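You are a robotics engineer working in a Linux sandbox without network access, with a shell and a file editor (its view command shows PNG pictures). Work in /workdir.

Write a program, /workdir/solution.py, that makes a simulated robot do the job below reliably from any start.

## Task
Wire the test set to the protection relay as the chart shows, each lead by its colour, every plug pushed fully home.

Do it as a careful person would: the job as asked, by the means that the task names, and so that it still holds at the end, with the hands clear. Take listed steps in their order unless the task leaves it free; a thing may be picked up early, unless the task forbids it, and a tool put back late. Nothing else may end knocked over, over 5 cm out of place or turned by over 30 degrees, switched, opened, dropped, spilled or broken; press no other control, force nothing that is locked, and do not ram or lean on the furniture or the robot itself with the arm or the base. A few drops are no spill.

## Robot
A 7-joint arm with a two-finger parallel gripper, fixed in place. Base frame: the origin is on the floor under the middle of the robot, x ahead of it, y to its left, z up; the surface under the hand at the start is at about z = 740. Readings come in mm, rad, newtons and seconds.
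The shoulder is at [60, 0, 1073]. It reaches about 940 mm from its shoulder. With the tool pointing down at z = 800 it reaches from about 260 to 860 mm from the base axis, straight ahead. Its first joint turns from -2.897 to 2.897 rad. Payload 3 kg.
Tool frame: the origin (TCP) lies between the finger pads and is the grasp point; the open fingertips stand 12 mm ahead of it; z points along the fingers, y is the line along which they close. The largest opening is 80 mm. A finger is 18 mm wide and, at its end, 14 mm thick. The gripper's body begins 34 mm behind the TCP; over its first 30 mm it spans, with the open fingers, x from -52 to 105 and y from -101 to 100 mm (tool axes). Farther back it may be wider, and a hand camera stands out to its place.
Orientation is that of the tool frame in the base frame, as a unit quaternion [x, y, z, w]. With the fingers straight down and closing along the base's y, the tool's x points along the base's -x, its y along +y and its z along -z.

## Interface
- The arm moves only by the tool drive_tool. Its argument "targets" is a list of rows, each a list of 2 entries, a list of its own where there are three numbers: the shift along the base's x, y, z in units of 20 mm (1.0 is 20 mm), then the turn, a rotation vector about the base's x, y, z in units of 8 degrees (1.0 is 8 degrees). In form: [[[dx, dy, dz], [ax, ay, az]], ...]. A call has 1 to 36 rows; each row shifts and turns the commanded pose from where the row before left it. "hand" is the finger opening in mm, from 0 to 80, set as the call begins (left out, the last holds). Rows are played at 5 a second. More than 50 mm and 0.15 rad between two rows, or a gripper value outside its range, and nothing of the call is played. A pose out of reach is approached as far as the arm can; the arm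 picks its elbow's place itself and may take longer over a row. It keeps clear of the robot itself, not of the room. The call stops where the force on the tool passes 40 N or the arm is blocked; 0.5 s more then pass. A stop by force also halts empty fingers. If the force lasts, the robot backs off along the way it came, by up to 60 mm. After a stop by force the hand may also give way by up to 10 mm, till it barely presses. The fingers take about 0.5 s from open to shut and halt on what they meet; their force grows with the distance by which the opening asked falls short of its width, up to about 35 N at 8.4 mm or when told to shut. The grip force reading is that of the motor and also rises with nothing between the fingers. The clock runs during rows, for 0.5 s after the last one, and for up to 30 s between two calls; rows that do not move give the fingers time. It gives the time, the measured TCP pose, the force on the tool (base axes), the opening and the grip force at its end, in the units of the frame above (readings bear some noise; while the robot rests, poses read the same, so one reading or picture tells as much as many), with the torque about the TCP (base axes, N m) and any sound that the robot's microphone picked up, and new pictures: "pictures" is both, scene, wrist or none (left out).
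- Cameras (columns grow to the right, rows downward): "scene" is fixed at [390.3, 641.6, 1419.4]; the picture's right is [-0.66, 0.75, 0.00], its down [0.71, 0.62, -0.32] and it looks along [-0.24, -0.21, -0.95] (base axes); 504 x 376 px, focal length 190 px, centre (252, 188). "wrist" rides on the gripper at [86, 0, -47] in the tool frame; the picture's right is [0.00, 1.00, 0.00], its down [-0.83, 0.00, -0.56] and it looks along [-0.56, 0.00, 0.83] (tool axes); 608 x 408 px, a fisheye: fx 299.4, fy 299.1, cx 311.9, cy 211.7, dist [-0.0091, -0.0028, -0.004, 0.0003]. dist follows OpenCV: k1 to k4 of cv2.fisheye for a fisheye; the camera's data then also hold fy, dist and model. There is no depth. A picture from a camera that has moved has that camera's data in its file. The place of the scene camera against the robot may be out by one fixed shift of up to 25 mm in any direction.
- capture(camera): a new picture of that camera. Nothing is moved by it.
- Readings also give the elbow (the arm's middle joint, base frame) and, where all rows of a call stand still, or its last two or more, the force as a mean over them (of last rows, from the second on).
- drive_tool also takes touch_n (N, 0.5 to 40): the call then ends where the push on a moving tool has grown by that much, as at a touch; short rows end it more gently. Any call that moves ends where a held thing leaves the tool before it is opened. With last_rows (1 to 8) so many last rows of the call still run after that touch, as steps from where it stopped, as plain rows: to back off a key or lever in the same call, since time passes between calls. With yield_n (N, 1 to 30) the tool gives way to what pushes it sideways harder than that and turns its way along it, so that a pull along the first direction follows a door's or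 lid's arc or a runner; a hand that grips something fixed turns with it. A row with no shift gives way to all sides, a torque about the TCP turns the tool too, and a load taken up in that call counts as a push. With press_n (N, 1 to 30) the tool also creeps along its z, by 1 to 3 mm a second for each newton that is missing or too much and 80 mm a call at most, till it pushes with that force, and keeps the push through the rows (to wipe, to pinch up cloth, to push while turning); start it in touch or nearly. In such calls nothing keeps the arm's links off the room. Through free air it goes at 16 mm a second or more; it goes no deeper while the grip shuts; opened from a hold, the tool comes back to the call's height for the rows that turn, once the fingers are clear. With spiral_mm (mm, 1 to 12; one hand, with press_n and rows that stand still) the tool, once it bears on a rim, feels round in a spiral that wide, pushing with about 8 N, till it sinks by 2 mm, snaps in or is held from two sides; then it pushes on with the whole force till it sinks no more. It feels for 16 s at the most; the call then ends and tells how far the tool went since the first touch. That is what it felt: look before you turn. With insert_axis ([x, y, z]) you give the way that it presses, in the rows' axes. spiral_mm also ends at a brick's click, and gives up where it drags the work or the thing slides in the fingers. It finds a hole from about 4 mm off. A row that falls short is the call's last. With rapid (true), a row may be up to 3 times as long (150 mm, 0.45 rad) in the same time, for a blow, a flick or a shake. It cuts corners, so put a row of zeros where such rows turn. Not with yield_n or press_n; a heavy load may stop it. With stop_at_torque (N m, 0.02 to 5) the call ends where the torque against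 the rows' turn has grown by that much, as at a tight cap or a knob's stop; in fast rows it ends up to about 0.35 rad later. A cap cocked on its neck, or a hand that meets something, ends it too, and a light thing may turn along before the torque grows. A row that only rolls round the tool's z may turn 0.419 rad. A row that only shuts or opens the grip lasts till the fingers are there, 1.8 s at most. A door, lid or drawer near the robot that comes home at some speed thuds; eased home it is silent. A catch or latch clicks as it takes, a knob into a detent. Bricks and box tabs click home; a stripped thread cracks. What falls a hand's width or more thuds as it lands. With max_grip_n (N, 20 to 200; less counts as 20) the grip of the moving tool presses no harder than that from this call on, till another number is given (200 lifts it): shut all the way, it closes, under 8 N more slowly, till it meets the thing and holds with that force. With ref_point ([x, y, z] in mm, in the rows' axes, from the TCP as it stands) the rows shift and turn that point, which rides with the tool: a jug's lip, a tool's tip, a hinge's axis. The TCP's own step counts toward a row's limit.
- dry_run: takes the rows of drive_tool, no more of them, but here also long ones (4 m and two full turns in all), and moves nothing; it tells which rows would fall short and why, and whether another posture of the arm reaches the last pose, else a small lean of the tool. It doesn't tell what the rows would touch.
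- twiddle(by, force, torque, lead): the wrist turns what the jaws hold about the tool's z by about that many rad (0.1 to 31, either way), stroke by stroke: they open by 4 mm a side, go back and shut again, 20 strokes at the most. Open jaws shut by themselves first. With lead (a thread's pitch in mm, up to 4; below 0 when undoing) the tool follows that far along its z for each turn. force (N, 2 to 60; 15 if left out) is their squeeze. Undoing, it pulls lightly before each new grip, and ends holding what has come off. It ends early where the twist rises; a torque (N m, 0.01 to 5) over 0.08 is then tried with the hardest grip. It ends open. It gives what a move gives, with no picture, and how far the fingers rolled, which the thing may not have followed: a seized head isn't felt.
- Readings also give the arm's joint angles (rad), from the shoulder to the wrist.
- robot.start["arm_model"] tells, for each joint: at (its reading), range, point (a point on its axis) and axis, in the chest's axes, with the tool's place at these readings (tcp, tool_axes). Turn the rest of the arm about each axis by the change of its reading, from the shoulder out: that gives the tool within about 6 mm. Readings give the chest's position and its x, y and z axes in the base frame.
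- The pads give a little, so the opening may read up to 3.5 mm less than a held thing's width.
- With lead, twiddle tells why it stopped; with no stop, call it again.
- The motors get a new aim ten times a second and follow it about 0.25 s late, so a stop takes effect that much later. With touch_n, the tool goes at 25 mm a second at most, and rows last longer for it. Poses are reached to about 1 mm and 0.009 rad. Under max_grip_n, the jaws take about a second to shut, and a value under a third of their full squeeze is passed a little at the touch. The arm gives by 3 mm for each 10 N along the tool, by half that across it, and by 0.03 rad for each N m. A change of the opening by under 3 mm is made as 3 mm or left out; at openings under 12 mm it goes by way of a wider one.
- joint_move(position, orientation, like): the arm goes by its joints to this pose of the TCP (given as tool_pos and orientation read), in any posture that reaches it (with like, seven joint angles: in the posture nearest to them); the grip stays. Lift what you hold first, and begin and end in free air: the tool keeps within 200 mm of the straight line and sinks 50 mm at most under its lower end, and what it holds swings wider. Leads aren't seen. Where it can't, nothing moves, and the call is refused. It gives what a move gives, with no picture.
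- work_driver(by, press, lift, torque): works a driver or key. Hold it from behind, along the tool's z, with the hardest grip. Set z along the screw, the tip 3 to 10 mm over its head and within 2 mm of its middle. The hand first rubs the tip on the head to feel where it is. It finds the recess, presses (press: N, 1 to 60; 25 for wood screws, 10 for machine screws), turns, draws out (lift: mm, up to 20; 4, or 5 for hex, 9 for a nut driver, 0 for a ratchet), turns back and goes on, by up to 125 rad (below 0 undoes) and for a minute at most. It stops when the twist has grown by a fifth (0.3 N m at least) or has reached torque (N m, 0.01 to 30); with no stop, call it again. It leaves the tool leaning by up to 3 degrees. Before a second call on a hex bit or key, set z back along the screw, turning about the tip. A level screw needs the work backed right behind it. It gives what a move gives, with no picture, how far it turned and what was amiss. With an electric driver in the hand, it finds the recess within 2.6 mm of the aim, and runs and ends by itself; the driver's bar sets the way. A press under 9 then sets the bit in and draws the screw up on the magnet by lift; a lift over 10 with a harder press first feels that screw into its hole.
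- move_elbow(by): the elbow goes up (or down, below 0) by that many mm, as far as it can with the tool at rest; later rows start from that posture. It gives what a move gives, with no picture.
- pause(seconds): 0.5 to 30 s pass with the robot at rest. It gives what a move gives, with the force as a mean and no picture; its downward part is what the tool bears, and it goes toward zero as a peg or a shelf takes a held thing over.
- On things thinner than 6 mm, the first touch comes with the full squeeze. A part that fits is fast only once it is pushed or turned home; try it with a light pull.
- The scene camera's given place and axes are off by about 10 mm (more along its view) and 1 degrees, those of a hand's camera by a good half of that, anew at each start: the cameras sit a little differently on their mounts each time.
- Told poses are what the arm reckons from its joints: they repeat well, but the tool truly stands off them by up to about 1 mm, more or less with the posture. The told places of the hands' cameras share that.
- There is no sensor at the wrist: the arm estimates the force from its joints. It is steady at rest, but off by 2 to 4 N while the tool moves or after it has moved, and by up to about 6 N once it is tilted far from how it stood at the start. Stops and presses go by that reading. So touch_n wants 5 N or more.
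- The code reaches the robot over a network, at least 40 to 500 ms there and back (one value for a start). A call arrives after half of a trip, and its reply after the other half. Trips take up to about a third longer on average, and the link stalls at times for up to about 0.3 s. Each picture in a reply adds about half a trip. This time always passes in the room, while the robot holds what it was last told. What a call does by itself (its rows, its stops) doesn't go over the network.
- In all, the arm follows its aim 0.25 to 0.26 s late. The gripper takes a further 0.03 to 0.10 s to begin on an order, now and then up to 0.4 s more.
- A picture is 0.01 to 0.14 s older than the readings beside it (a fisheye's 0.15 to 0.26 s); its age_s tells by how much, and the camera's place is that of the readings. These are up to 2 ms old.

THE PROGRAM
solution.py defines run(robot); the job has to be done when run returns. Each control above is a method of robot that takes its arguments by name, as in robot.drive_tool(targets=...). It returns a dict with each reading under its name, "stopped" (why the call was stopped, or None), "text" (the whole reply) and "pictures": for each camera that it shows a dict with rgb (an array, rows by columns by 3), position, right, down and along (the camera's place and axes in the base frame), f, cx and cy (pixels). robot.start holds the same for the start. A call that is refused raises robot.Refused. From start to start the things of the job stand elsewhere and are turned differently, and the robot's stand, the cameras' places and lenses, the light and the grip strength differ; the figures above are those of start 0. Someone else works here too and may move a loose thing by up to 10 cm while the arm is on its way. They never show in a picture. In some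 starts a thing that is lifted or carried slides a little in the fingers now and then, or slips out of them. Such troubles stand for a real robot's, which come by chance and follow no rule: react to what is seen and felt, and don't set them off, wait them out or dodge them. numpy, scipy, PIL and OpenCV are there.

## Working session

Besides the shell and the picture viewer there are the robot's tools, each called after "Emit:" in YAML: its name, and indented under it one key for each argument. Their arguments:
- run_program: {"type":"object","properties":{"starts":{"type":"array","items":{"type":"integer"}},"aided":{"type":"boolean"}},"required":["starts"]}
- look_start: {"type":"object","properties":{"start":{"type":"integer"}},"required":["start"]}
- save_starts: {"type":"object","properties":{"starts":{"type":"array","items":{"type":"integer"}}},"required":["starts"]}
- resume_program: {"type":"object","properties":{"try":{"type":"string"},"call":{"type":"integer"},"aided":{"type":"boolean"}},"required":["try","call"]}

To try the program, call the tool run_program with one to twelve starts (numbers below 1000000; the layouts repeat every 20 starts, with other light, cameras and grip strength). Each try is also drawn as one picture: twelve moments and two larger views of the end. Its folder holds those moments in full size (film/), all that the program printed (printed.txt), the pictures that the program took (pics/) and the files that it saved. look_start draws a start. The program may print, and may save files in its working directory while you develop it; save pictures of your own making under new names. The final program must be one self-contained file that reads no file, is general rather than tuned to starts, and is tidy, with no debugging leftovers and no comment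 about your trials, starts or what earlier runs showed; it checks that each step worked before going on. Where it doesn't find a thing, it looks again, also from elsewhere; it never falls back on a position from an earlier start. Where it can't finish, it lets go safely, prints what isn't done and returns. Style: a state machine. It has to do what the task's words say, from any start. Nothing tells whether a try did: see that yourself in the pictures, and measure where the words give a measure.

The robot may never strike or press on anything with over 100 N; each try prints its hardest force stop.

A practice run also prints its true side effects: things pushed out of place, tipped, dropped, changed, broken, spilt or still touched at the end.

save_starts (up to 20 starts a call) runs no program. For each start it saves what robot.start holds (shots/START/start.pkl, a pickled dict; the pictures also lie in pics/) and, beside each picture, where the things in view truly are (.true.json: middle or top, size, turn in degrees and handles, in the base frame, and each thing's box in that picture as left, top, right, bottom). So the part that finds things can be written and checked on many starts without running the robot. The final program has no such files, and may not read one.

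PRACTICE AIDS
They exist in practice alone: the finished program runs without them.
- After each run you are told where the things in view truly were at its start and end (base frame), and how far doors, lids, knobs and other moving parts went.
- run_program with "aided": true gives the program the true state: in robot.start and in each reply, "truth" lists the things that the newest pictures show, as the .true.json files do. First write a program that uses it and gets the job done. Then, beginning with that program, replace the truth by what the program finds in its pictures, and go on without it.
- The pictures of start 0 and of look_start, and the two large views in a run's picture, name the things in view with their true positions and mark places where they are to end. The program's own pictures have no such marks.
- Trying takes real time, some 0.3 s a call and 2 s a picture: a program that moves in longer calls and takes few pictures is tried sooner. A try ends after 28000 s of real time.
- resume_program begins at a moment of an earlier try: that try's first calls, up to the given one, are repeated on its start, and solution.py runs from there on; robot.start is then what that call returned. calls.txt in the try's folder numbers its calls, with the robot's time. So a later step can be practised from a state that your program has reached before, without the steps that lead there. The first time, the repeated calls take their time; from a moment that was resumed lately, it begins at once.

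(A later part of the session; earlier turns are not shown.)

View /workdir/runs/012_start1/film.png

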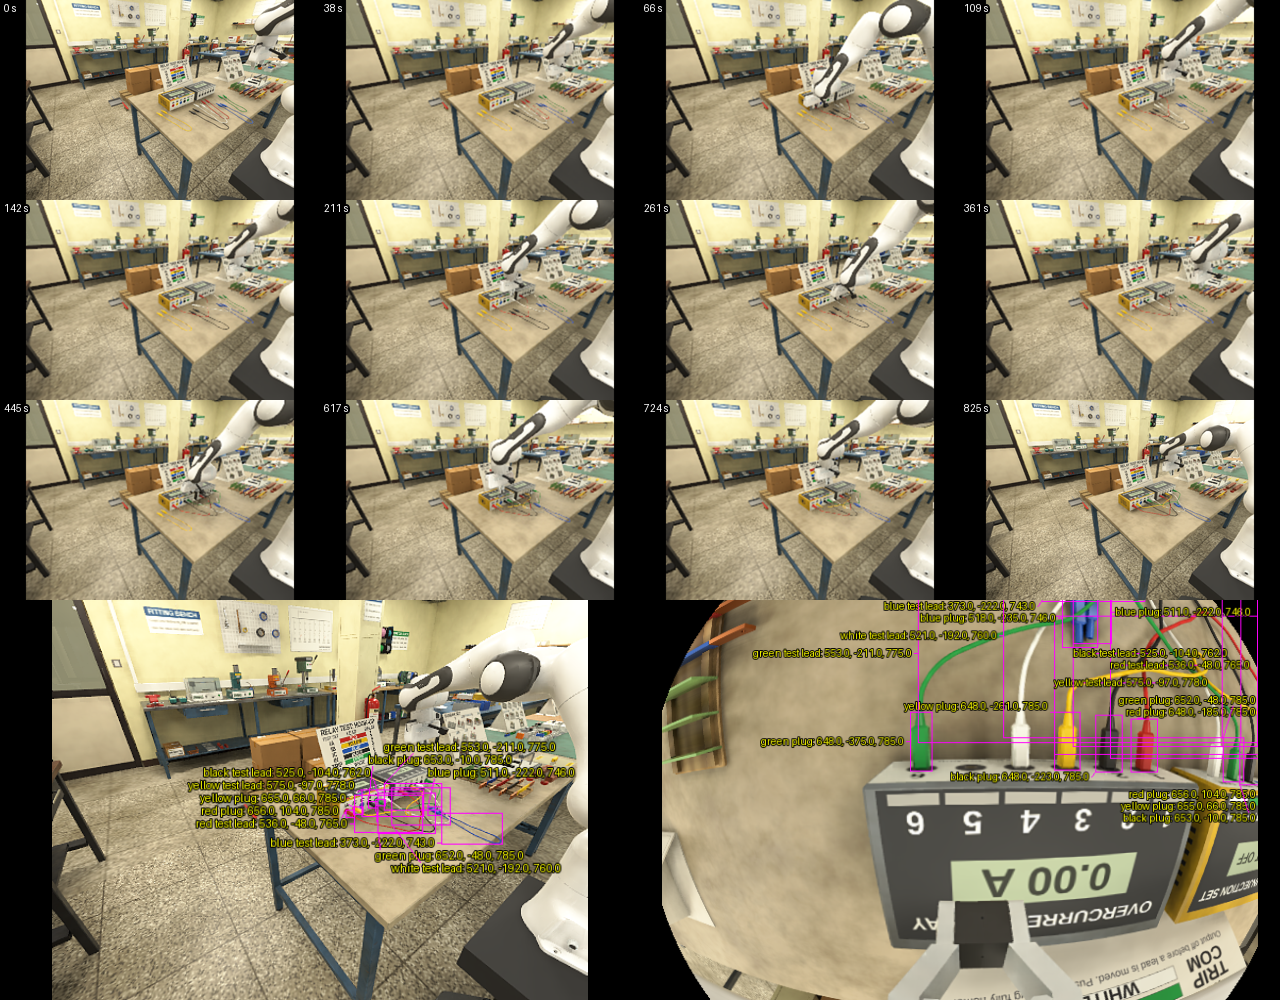

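```bash
cd /workdir && cat my/lib.py my/show.py my/t11.py my/t10.py; ls runs/012_start1 runs/012_start1/rec
```

```text
import sys,pickle,time,glob,json,os
for f in sorted(glob.glob('/workdir/src/[a-h]_*.py')):
    exec(compile(open(f).read(),f,'exec'))
def tile(ims,cols,out='/workdir/my/t.png',sc=1):
    ims=[np.clip(i,0,255).astype(np.uint8) for i in ims]
    ims=[cv2.cvtColor(i,cv2.COLOR_GRAY2RGB) if i.ndim==2 else i for i in ims]
    if sc!=1: ims=[cv2.resize(i,None,fx=sc,fy=sc,interpolation=cv2.INTER_CUBIC if sc>1 else cv2.INTER_AREA) for i in ims]
    H=max(i.shape[0] for i in ims);W=max(i.shape[1] for i in ims)
    o=np.zeros(((len(ims)+cols-1)//cols*H,cols*W,3),np.uint8)
    for k,i in enumerate(ims): o[k//cols*H:k//cols*H+i.shape[0],k%cols*W:k%cols*W+i.shape[1]]=i
    cv2.imwrite(out,o[:,:,::-1])
DATA=[f'/workdir/runs/006_start{s}' for s in (0,2)]+sorted(glob.glob('/workdir/runs/008_*'))
def data(d): return pickle.load(open(d+'/data.pkl','rb'))
CAM=np.array([86.3,0,-47.3])
PAL=np.array([[255,0,0],[255,230,0],[0,60,255],[0,0,0],[0,200,0],[255,255,255],[150,130,100],[120,0,120]])
def tool_of(v):
    A=np.array([[0,1,0],[-.8268,0,-.5625],[-.5625,0,.8268]]).T
    R=v.told_axes@A.T; return v.told_position-R@CAM,R
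def calls(run): return sorted(int(os.path.basename(f)[:4]) for f in glob.glob(f'/workdir/runs/{run}/rec/*.pkl'))
def rec(run,c): return pickle.load(open(f'/workdir/runs/{run}/rec/{c:04d}.pkl','rb'))
def rview(run,c,ref=None):
    d=rec(run,c); e=rec(run,ref) if ref else d
    v=View(d['r']['pictures']['wrist'],e['mount']); cases=[Case(*x) for x in e['cases']]
    v.labels=label_pixels(v,cases,(np.array(d['r']['tool_pos']),Rotation.from_quat(d['r']['orientation']).as_matrix()),d['r']['finger_gap'])
    v.d=e; v.cases=cases; v.bench=e['bench']; v.call=c
    return v
def mid_of(cases):
    one,other=cases; return Case((one.centre+other.centre)/2, one.yaw+wrap(other.yaw-one.yaw)/2)
def reg(v,centre,ahead,left):
    a,l=np.meshgrid(np.arange(*ahead,2.0),np.arange(*left,2.0),indexing='ij')
    return Case(centre,mid_of(v.cases).yaw).at(a,l,v.bench+6-centre[2])
def episodes(run):
    "lists of calls: survey views followed by the close view"
    out=[];cur=[]
    for c in calls(run):
        s=rec(run,c)['state']
        if s=='survey': cur.append(c)
        elif s=='look_closely': out.append(cur+[c]); cur=[]
        else: cur=[]
    return out
SOCK={(c,0):c for c in range(6)}; SOCK.update({(c,1):t for c,t in enumerate([0,2,4,1,5,3])})
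# usage: show.py run cols scale call...   (pictures by call number from rec/)
import sys,pickle,cv2,numpy as np
run=sys.argv[1]; cols=int(sys.argv[2]); sc=float(sys.argv[3]); ims=[]
import glob,os
have=sorted(int(os.path.basename(f)[:4]) for f in glob.glob(f'/workdir/runs/{run}/rec/*.pkl'))
for c in sys.argv[4:]:
    c=min(have,key=lambda h:abs(h-int(c)))
    d=pickle.load(open(f'/workdir/runs/{run}/rec/{c:04d}.pkl','rb'))
    im=np.ascontiguousarray(d['r']['pictures']['wrist']['rgb'][::-1,::-1,::-1]).astype(np.uint8)
    im=cv2.resize(im,None,fx=sc,fy=sc,interpolation=cv2.INTER_CUBIC if sc>1 else cv2.INTER_AREA)
    cv2.putText(im,f"{c} {d['state']}",(3,14),0,0.5,(0,255,255),1); ims.append(im)
H,W=ims[0].shape[:2]; o=np.zeros(((len(ims)+cols-1)//cols*H,cols*W,3),np.uint8)
for k,i in enumerate(ims): o[k//cols*H:k//cols*H+H,k%cols*W:k%cols*W+W]=i
cv2.imwrite('/workdir/my/t.png',o)
# grips for all loose plugs in an episode; draws on the last view.  args run:episode ...
exec(open('/workdir/my/lib.py').read())
def draw_grip(im,v,g,sc,col):
    for side in (-1,1):
        pts=g.point+np.array([[-9,side*g.gap/2,0],[9,side*g.gap/2,0],[9,side*(g.gap/2+14),0],[-9,side*(g.gap/2+14),0]])@frame(g.yaw).T
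        cv2.polylines(im,[np.round(v.project(pts)*sc).astype(np.int32)],True,col,1)
ims=[]
for a in sys.argv[1:]:
    run,k=a.split(':'); ep=episodes(run)[int(k)]
    vs=[rview(run,c) for c in ep]; v=vs[1]; m=mid_of(v.cases); sc=1.5
    R=reg(v,m.centre,(-400,150),(-520,520)); im=cv2.resize(v.rgb.astype(np.uint8),None,fx=sc,fy=sc,interpolation=cv2.INTER_CUBIC)
    print(a,ep); loose=[]
    for col in range(6):
        n=sum((col,w) not in v.d['seated'] for w in (0,1))
        if n: loose+=find_plugs(vs,col,R,n)
    seated=[seated_plug(e[0],v.cases[e[1]],SOCK[e]) for e in v.d['seated']]
    C=Clutter(vs,loose,seated,v.cases,v.bench,[])
    for p in loose:
        partner=([q for q in loose+seated if q.colour==p.colour and q is not p]+[None])[0]
        t=time.time(); gs=C.grips(p,partner); t=time.time()-t
        print('  ',COLOURS[p.colour],m.local(p.centre).round(),'yaw',round(wrap(p.yaw-m.yaw)),'%.2fs'%t,end=' ')
        if gs:
            g=gs[0]; print('along',g.along,'yaw',round(wrap(g.yaw-m.yaw)),'tilt',g.tilt,'cost %.1f pull %.0f'%(g.cost,g.pull_back),g.direct,end=' ')
            draw_grip(im,v,g,sc,(255,0,255) if g.direct else (0,255,255))
            if not g.direct:
                t=time.time(); tg,hy=C.resting_place(g,g.point,([q for q in seated if q.colour==p.colour]+[None])[0]); print('->',m.local(tg).round(),round(hy-m.yaw),'%.2fs'%(time.time()-t),end='')
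                cv2.arrowedLine(im,*[tuple(np.round(v.project(q)*sc).astype(int).tolist()) for q in (g.point,tg)],(0,255,255),1,tipLength=.1)
        print()
    ims.append(im[::-1,::-1])
tile(ims,2)
exec(open('/workdir/my/lib.py').read())
ims=[]
for a in sys.argv[1:]:
    run,k=a.split(':'); ep=episodes(run)[int(k)]
    vs=[rview(run,c) for c in ep[:3]]; v=vs[1]; m=mid_of(v.cases)
    R=reg(v,m.centre,(-400,150),(-520,520)); im=cv2.resize(v.rgb.astype(np.uint8),None,fx=1.5,fy=1.5,interpolation=cv2.INTER_CUBIC)
    print(a,ep)
    for col in range(6):
        n=sum((col,w) not in v.d['seated'] for w in (0,1))
        if not n: continue
        t=time.time(); ps=find_plugs(vs,col,R,n); t1=time.time()-t
        for p in ps:
            t=time.time(); c=trace_cord(vs,p,v.bench,260)
            print('  ',COLOURS[col],m.local(p.centre).round(),round(p.match,2),len(c),'zmax',round(c[:,2].max()-v.bench),{COLOURS[k]:s for k,s in covers(vs,col,c).items()},'%.2f %.2f'%(t1,time.time()-t))
            for q in v.project(c): cv2.circle(im,tuple(np.round(q*1.5+.25).astype(int).tolist()),1,(255,0,255),-1)
    ims.append(im[::-1,::-1])
tile(ims,2)
runs/012_start1:
calls.txt
film
film.png
notes.txt
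pics
printed.txt
rec
solution.py

runs/012_start1/rec:
0001.pkl
0002.pkl
0003.pkl
0004.pkl
0005.pkl
0006.pkl
0007.pkl
0008.pkl
0009.pkl
0013.pkl
0014.pkl
0015.pkl
0016.pkl
0027.pkl
0028.pkl
0029.pkl
0030.pkl
0041.pkl
0042.pkl
0043.pkl
0044.pkl
0055.pkl
0056.pkl
0057.pkl
0058.pkl
0069.pkl
0070.pkl
0071.pkl
0072.pkl
0073.pkl
0074.pkl
0075.pkl
0076.pkl
0077.pkl
0078.pkl
0086.pkl
0087.pkl
0088.pkl
0089.pkl
0090.pkl
0091.pkl
0092.pkl
0093.pkl
0094.pkl
0095.pkl
0106.pkl
0107.pkl
0108.pkl
0109.pkl
0110.pkl
0111.pkl
0112.pkl
0113.pkl
0114.pkl
0115.pkl
0126.pkl
0127.pkl
0128.pkl
0129.pkl
0130.pkl
0131.pkl
0132.pkl
0133.pkl
0134.pkl
0135.pkl
0146.pkl
0147.pkl
0148.pkl
0149.pkl
0150.pkl
0151.pkl
0152.pkl
0153.pkl
0154.pkl
0155.pkl
0166.pkl
0167.pkl
0168.pkl
0169.pkl
0170.pkl
0171.pkl
0172.pkl
0173.pkl
0174.pkl
0175.pkl
0186.pkl
0187.pkl
0188.pkl
0189.pkl
0190.pkl
0191.pkl
0192.pkl
0193.pkl
0194.pkl
0195.pkl
0204.pkl
0206.pkl
0207.pkl
0208.pkl
0209.pkl
0210.pkl
0211.pkl
0212.pkl
0213.pkl
0214.pkl
0225.pkl
0226.pkl
0227.pkl
0228.pkl
0229.pkl
0230.pkl
0231.pkl
0232.pkl
0233.pkl
0234.pkl
0235.pkl
0236.pkl
0237.pkl
0238.pkl
0239.pkl
0240.pkl
0241.pkl
0242.pkl
0243.pkl
0244.pkl
0245.pkl
0246.pkl
0247.pkl
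0248.pkl
0249.pkl
0250.pkl
0251.pkl
0252.pkl
0253.pkl
0254.pkl
0255.pkl
0256.pkl
0257.pkl
0258.pkl
0259.pkl
0260.pkl
0261.pkl
0262.pkl
0263.pkl
0264.pkl
0265.pkl
0270.pkl
0271.pkl
0272.pkl
0273.pkl
0274.pkl
0275.pkl
0276.pkl
0277.pkl
0278.pkl
0279.pkl
0284.pkl
0285.pkl
0286.pkl
0287.pkl
0288.pkl
0289.pkl
0290.pkl
0291.pkl
0292.pkl
0293.pkl
0294.pkl
0295.pkl
0296.pkl
```

```bash
cd /workdir && rm -f my/t.png && python3 my/show.py 012_start1 2 1.2 14 70 226 265 279 285
```

```text
(no output)
```

View /workdir/my/t.png

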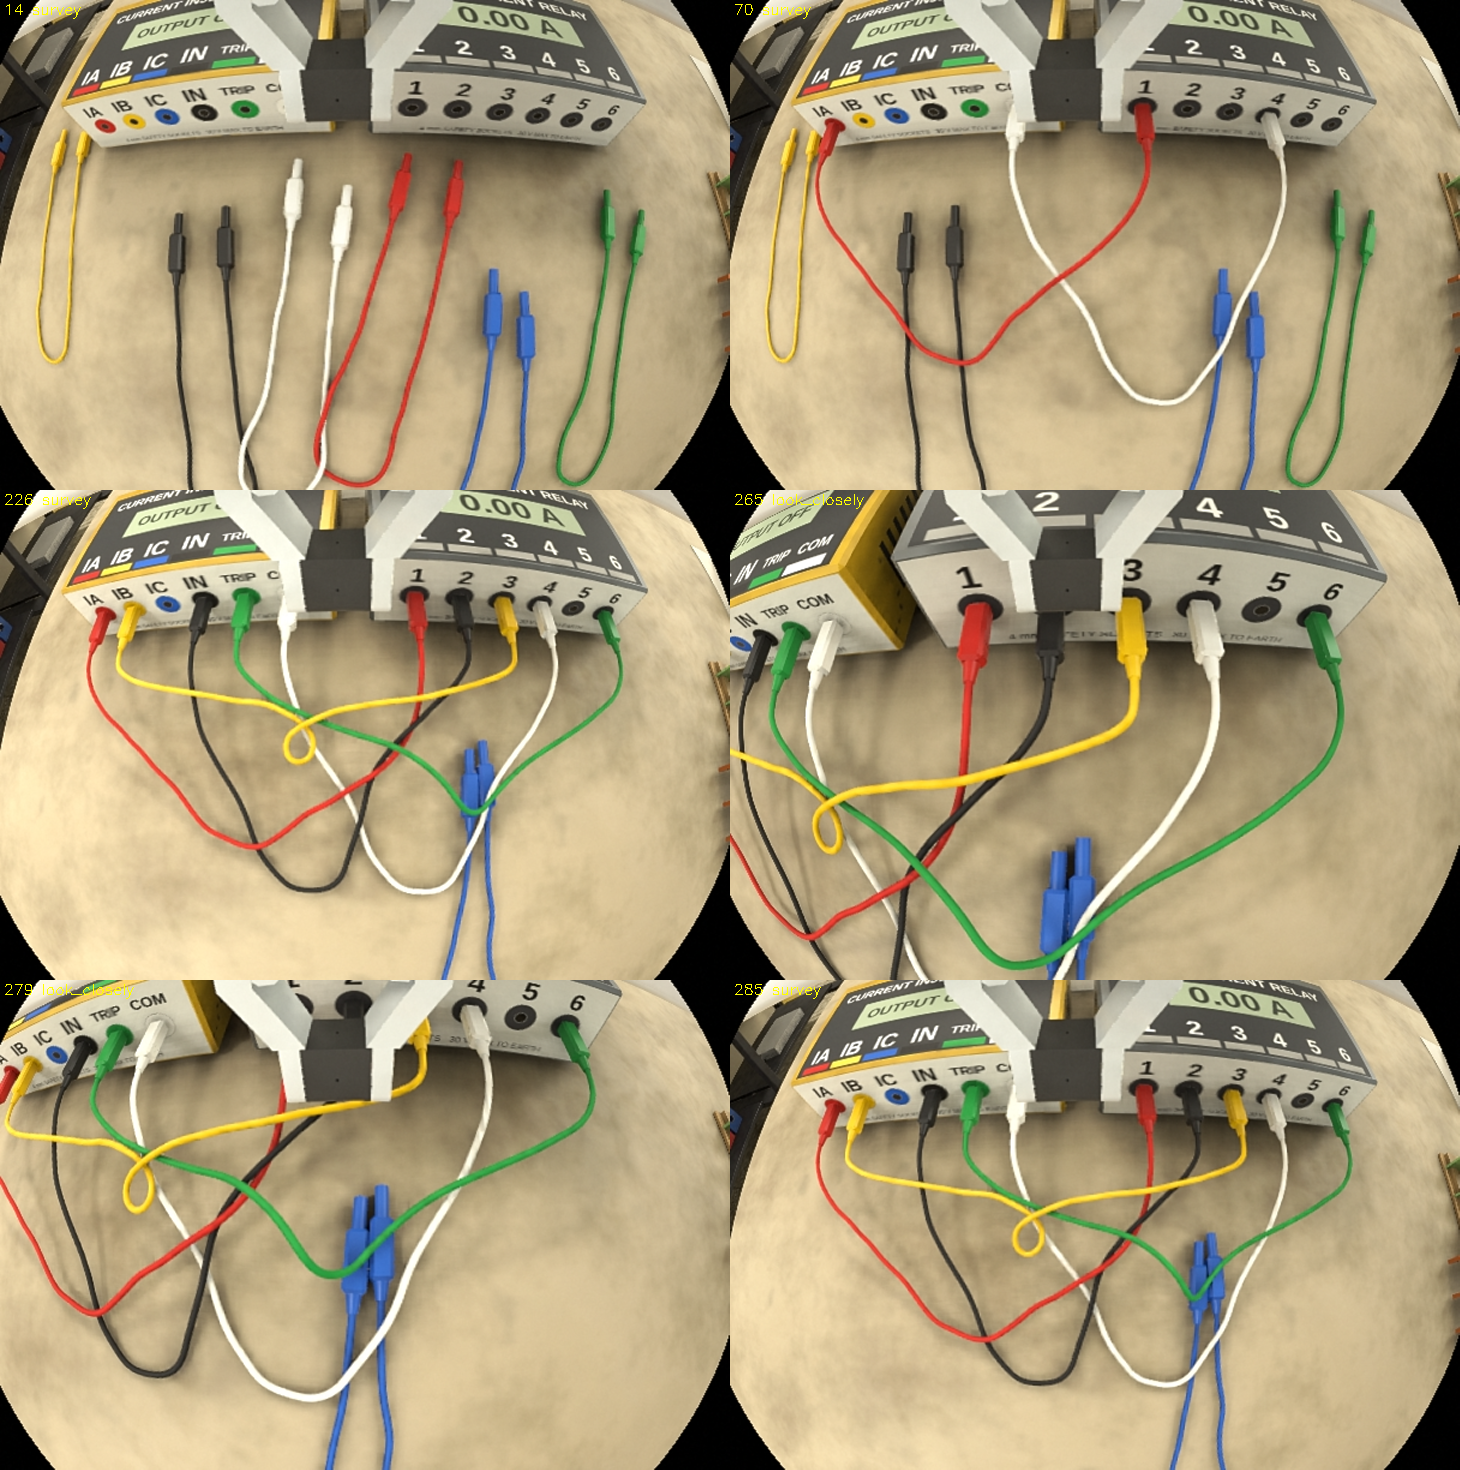

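```bash
cd /workdir && grep -v -E "\] (grasp|carry|insert|let_go|look_closely)$" runs/012_start0/notes.txt | cut -c1-170 | grep -E "black|!!|touch|survey|STOP|TXT|\([0-9], [01]\)"
```

```text
[7 18s] !! chart: red to 1, yellow to 3, blue to 5, black to 2, green to 6, white to 4
[7 18s] touch_bench
[12 30s] survey
[15 37s] black [-77.0, 143.0, -39.0] 20 match 0.87 cost 0.3 False
[15 37s] black [-77.0, 193.0, -39.0] 13 match 0.85 cost 0.2 False
[16 46s] black None [-76.1 193.3 -39.1] yaw 13 pitch -0 match 0.87 along -10.0 skew 0 tilt 12.0 gap 20 cost 0.2 pull 0
[24 61s] survey
[27 68s] black [-82.0, 143.0, -39.0] 10 match 0.87 cost 0.2 False
[27 68s] black [-140.0, 197.0, -39.0] 1 match 0.87 cost 0.1 False
[28 75s] red (0, 0) [-86.5 -34.1 -39.7] yaw -22 pitch -0 match 0.93 along -10.0 skew 0 tilt 12.0 gap 20 cost 0.3 pull 0
[36 93s] touch [-3.7  0.  -0.1] end [ 0.7  0.2 -0.2] snap True gap 11.6 [-17.6, -25.3, 6.1]
[38 96s] survey
[41 103s] black [-82.0, 143.0, -39.0] 10 match 0.86 cost 0.2 True
[41 103s] black [-139.0, 197.0, -40.0] 1 match 0.65 cost 10.4 True
[42 111s] red (0, 1) [-102.7  -74.5  -39.5] yaw -56 pitch 0 match 0.93 along -10.0 skew 0 tilt 12.0 gap 20 cost 0.7 pull 0
[50 129s] touch [-3.8 -0.3 -0.3] end [ 0.6 -0.4 -0.6] snap True gap 11.6 [-21.4, -21.0, 7.1]
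[52 132s] survey
[55 140s] black [-82.0, 143.0, -38.0] 10 match 0.86 cost 0.2 False
[55 140s] black [-140.0, 197.0, -39.0] 1 match 0.81 cost 4.4 False
[56 147s] blue (2, 1) [ -92.5 -180.7  -39.6] yaw -1 pitch -0 match 0.91 along -10.0 skew 0 tilt 12.0 gap 20 cost 0.1 pull 0
[64 163s] touch [-11.1  -0.4  -0.4] end [ 0.7 -0.3 -0.3] snap True gap 11.6 [-21.3, -19.7, 5.8]
[66 166s] survey
[69 173s] black [-82.0, 143.0, -40.0] 10 match 0.90 cost 0.2 False
[69 173s] black [-140.0, 197.0, -39.0] 2 match 0.80 cost 4.1 False
[70 179s] black None [-81.8 142.8 -39.7] yaw 10 pitch 0 match 0.90 along -10.0 skew 0 tilt 12.0 gap 20 cost 0.2 pull 0
[78 194s] survey
[81 201s] black [-128.0, 263.0, -39.0] 33 match 0.85 cost 0.4 True
[81 201s] black [-120.0, 218.0, -40.0] 16 match 0.82 cost 5.5 True
[82 208s] blue (2, 0) [ -91.6 -136.   -39.6] yaw -1 pitch 0 match 0.91 along -10.0 skew 0 tilt 12.0 gap 20 cost 0.1 pull 0
[90 226s] touch [-4.2 -0.3 -0.3] end [ 1.  -0.1 -0.5] snap True gap 11.6 [-18.4, -22.1, 6.4]
[92 229s] survey
[96 237s] black [-129.0, 262.0, -38.0] 33 match 0.85 cost 0.4 True
[96 237s] black [-121.0, 217.0, -39.0] 16 match 0.82 cost 5.5 True
[97 244s] white (5, 1) [-65.4  43.1 -38.3] yaw -4 pitch 1 match 0.88 along -10.0 skew 0 tilt 12.0 gap 20 cost 0.2 pull 0
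[105 262s] touch [-16.5  -0.2  -0.3] end [ 0.5 -0.5 -0.1] snap True gap 11.6 [-7.2, -4.4, 1.7]
[107 265s] survey
[110 272s] black [-117.0, 228.0, -38.0] 44 match 0.84 cost 10.9 False
[110 272s] black [-129.0, 245.0, -38.0] 62 match 0.81 cost 11.1 False
[111 278s] white (5, 0) [-32.2 102.4 -38.3] yaw -5 pitch 1 match 0.87 along -13.0 skew 16 tilt 20.0 gap 25 cost 3.0 pull 0
[119 296s] touch [-17.3  -0.1   0.3] end [ 0.1 -0.2  0.5] snap True gap 11.6 [-2.4, -0.2, -0.2]
[121 298s] survey
[126 312s] black [-116.0, 229.0, -43.0] 48 match 0.83 cost 6.8 False
[126 312s] black [-326.0, 511.0, -27.0] -40 match 0.65 cost 4.2 False
[127 319s] green (4, 1) [-126.7 -265.7  -38.1] yaw 24 pitch -0 match 0.92 along -10.0 skew 0 tilt 12.0 gap 20 cost 0.4 pull 0
[135 335s] touch [-3.8 -0.3  0. ] end [ 0.9 -0.5 -0.3] snap True gap 11.6 [-24.0, -18.6, 6.1]
[137 338s] survey
[142 353s] black [-117.0, 229.0, -40.0] 48 match 0.83 cost 7.9 False
[142 353s] black [-324.0, 526.0, -39.0] 143 match 0.63 cost 6.5 False
[143 359s] green (4, 0) [-119.1 -170.4  -39.5] yaw 35 pitch 0 match 0.90 along -10.0 skew 0 tilt 12.0 gap 20 cost 0.9 pull 16
[152 378s] touch [-11.8  -0.1   0. ] end [ 0.6  0.  -0.3] snap True gap 11.6 [-18.2, -22.2, 7.3]
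[154 381s] survey
[157 388s] black [-118.0, 228.0, -38.0] 48 match 0.82 cost 10.9 False
[157 388s] black [-129.0, 245.0, -36.0] 63 match 0.79 cost 11.2 False
[158 388s] TXT out of reach, approached as far as the arm can: row 16 (row 16: the arm is stretched; short by 34.0 mm and 0.0 rad)
[158 395s] yellow (1, 0) [ 61.1 365.3 -39.7] yaw -26 pitch 3 match 0.86 along -10.0 skew -8 tilt 12.0 gap 23 cost 1.1 pull 0
[166 414s] touch [-4.5  0.2 -0.1] end [-0.2  0.  -0.3] snap True gap 11.6 [-17.2, -23.3, 7.3]
[168 417s] survey
[171 424s] black [-117.0, 229.0, -40.0] 48 match 0.74 cost 11.1 False
[171 424s] black [-128.0, 246.0, -41.0] 63 match 0.70 cost 11.2 False
[172 430s] yellow (1, 1) [  0.8 342.1 -40.6] yaw 23 pitch 1 match 0.83 along -96.5 skew -18 tilt 16.0 gap 20 cost 11.1 pull 0
[180 447s] survey
[183 454s] black [-127.0, 243.0, -37.0] 59 match 0.76 cost 11.5 True
[183 454s] black [-130.0, 236.0, -27.0] 67 match 0.62 cost 11.3 True
[184 461s] yellow (1, 1) [-78.3 299.4 -38.8] yaw 32 pitch -1 match 0.85 along -10.0 skew -16 tilt 20.0 gap 25 cost 2.3 pull 0
[192 480s] touch [-4.2  0.  -0.2] end [-0.3 -0.4 -0.3] snap True gap 11.6 [-21.9, -22.4, 6.5]
[194 484s] survey
[199 498s] black [-117.0, 229.0, -45.0] 49 match 0.68 cost 5.6 False
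[199 498s] black [-337.0, 510.0, -38.0] -34 match 0.67 cost 1.2 False
[200 502s] !! black lead: its plug is not where it was seen
[200 502s] survey
[205 516s] black [-117.0, 230.0, -40.0] 48 match 0.81 cost 10.6 False
[205 516s] black [-128.0, 237.0, -34.0] 69 match 0.63 cost 10.6 False
[206 520s] black (3, 0) [-127.9  236.8  -33.9] yaw 69 pitch -5 match 0.63 along -96.5 skew -13 tilt 16.0 gap 13 cost 10.6 pull 0
[214 537s] survey
[219 551s] black [-374.0, 92.0, -39.0] 87 match 0.68 cost 3.2 False
[219 551s] black [-373.0, 127.0, -39.0] -91 match 0.67 cost 1.2 False
[220 554s] !! black lead: its plug is not where it was seen
[220 554s] survey
[225 568s] black [-337.0, 515.0, -37.0] -37 match 0.66 cost 8.8 False
[225 568s] black [-170.0, 166.0, -40.0] -126 match 0.64 cost 11.0 False
[226 573s] !! black lead: its plug is not where it was seen
[226 573s] survey
[232 587s] TXT out of reach, approached as far as the arm can: row 9 (row 9: the arm is stretched; short by 6.0 mm and 0.0 rad)
[235 601s] !! black lead: no place was found at which it can be taken
[235 601s] survey
[237 608s] (0, 0) -0.5 0.9
[237 608s] (1, 0) -0.6 0.86
[237 608s] (2, 0) -0.7 0.9
[237 608s] (4, 0) -0.9 0.9
[237 608s] (5, 0) -0.4 0.89
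[239 613s] (0, 1) -0.5 0.92
[239 613s] (1, 1) -0.6 0.88
[239 613s] (2, 1) -0.8 0.9
[239 613s] (4, 1) -0.7 0.93
[239 613s] (5, 1) -0.5 0.87
[239 613s] survey
[244 628s] black [-374.0, 116.0, -39.0] -93 match 0.66 cost 7.3 False
[244 628s] black [-375.0, 74.0, -39.0] -98 match 0.64 cost 5.5 False
[245 631s] !! black lead: its plug is not where it was seen
[245 631s] survey
[250 646s] black [-170.0, 165.0, -41.0] -125 match 0.65 cost 11.0 False
[250 646s] black [-323.0, 518.0, -36.0] -39 match 0.63 cost 3.9 False
[251 650s] !! black lead: its plug is not where it was seen
[251 650s] survey
[260 678s] !! black lead: no place was found at which it can be taken
[260 678s] survey
[262 685s] (0, 0) -0.5 0.9
[262 685s] (1, 0) -0.6 0.87
[262 685s] (2, 0) -0.4 0.87
[262 685s] (4, 0) -0.4 0.87
[262 685s] (5, 0) -0.6 0.86
[264 689s] (0, 1) -0.5 0.91
[264 689s] (1, 1) -0.4 0.88
[264 689s] (2, 1) -0.7 0.91
[264 689s] (4, 1) -0.6 0.91
[264 689s] (5, 1) -0.6 0.87
[265 691s] !! Not done: black lead at the test set; black lead at the relay
```

```bash
cd /workdir && rm -f my/t.png && python3 my/show.py 012_start0 2 1.2 14 108 206 215 216 226 220 200
```

```text
(no output)
```

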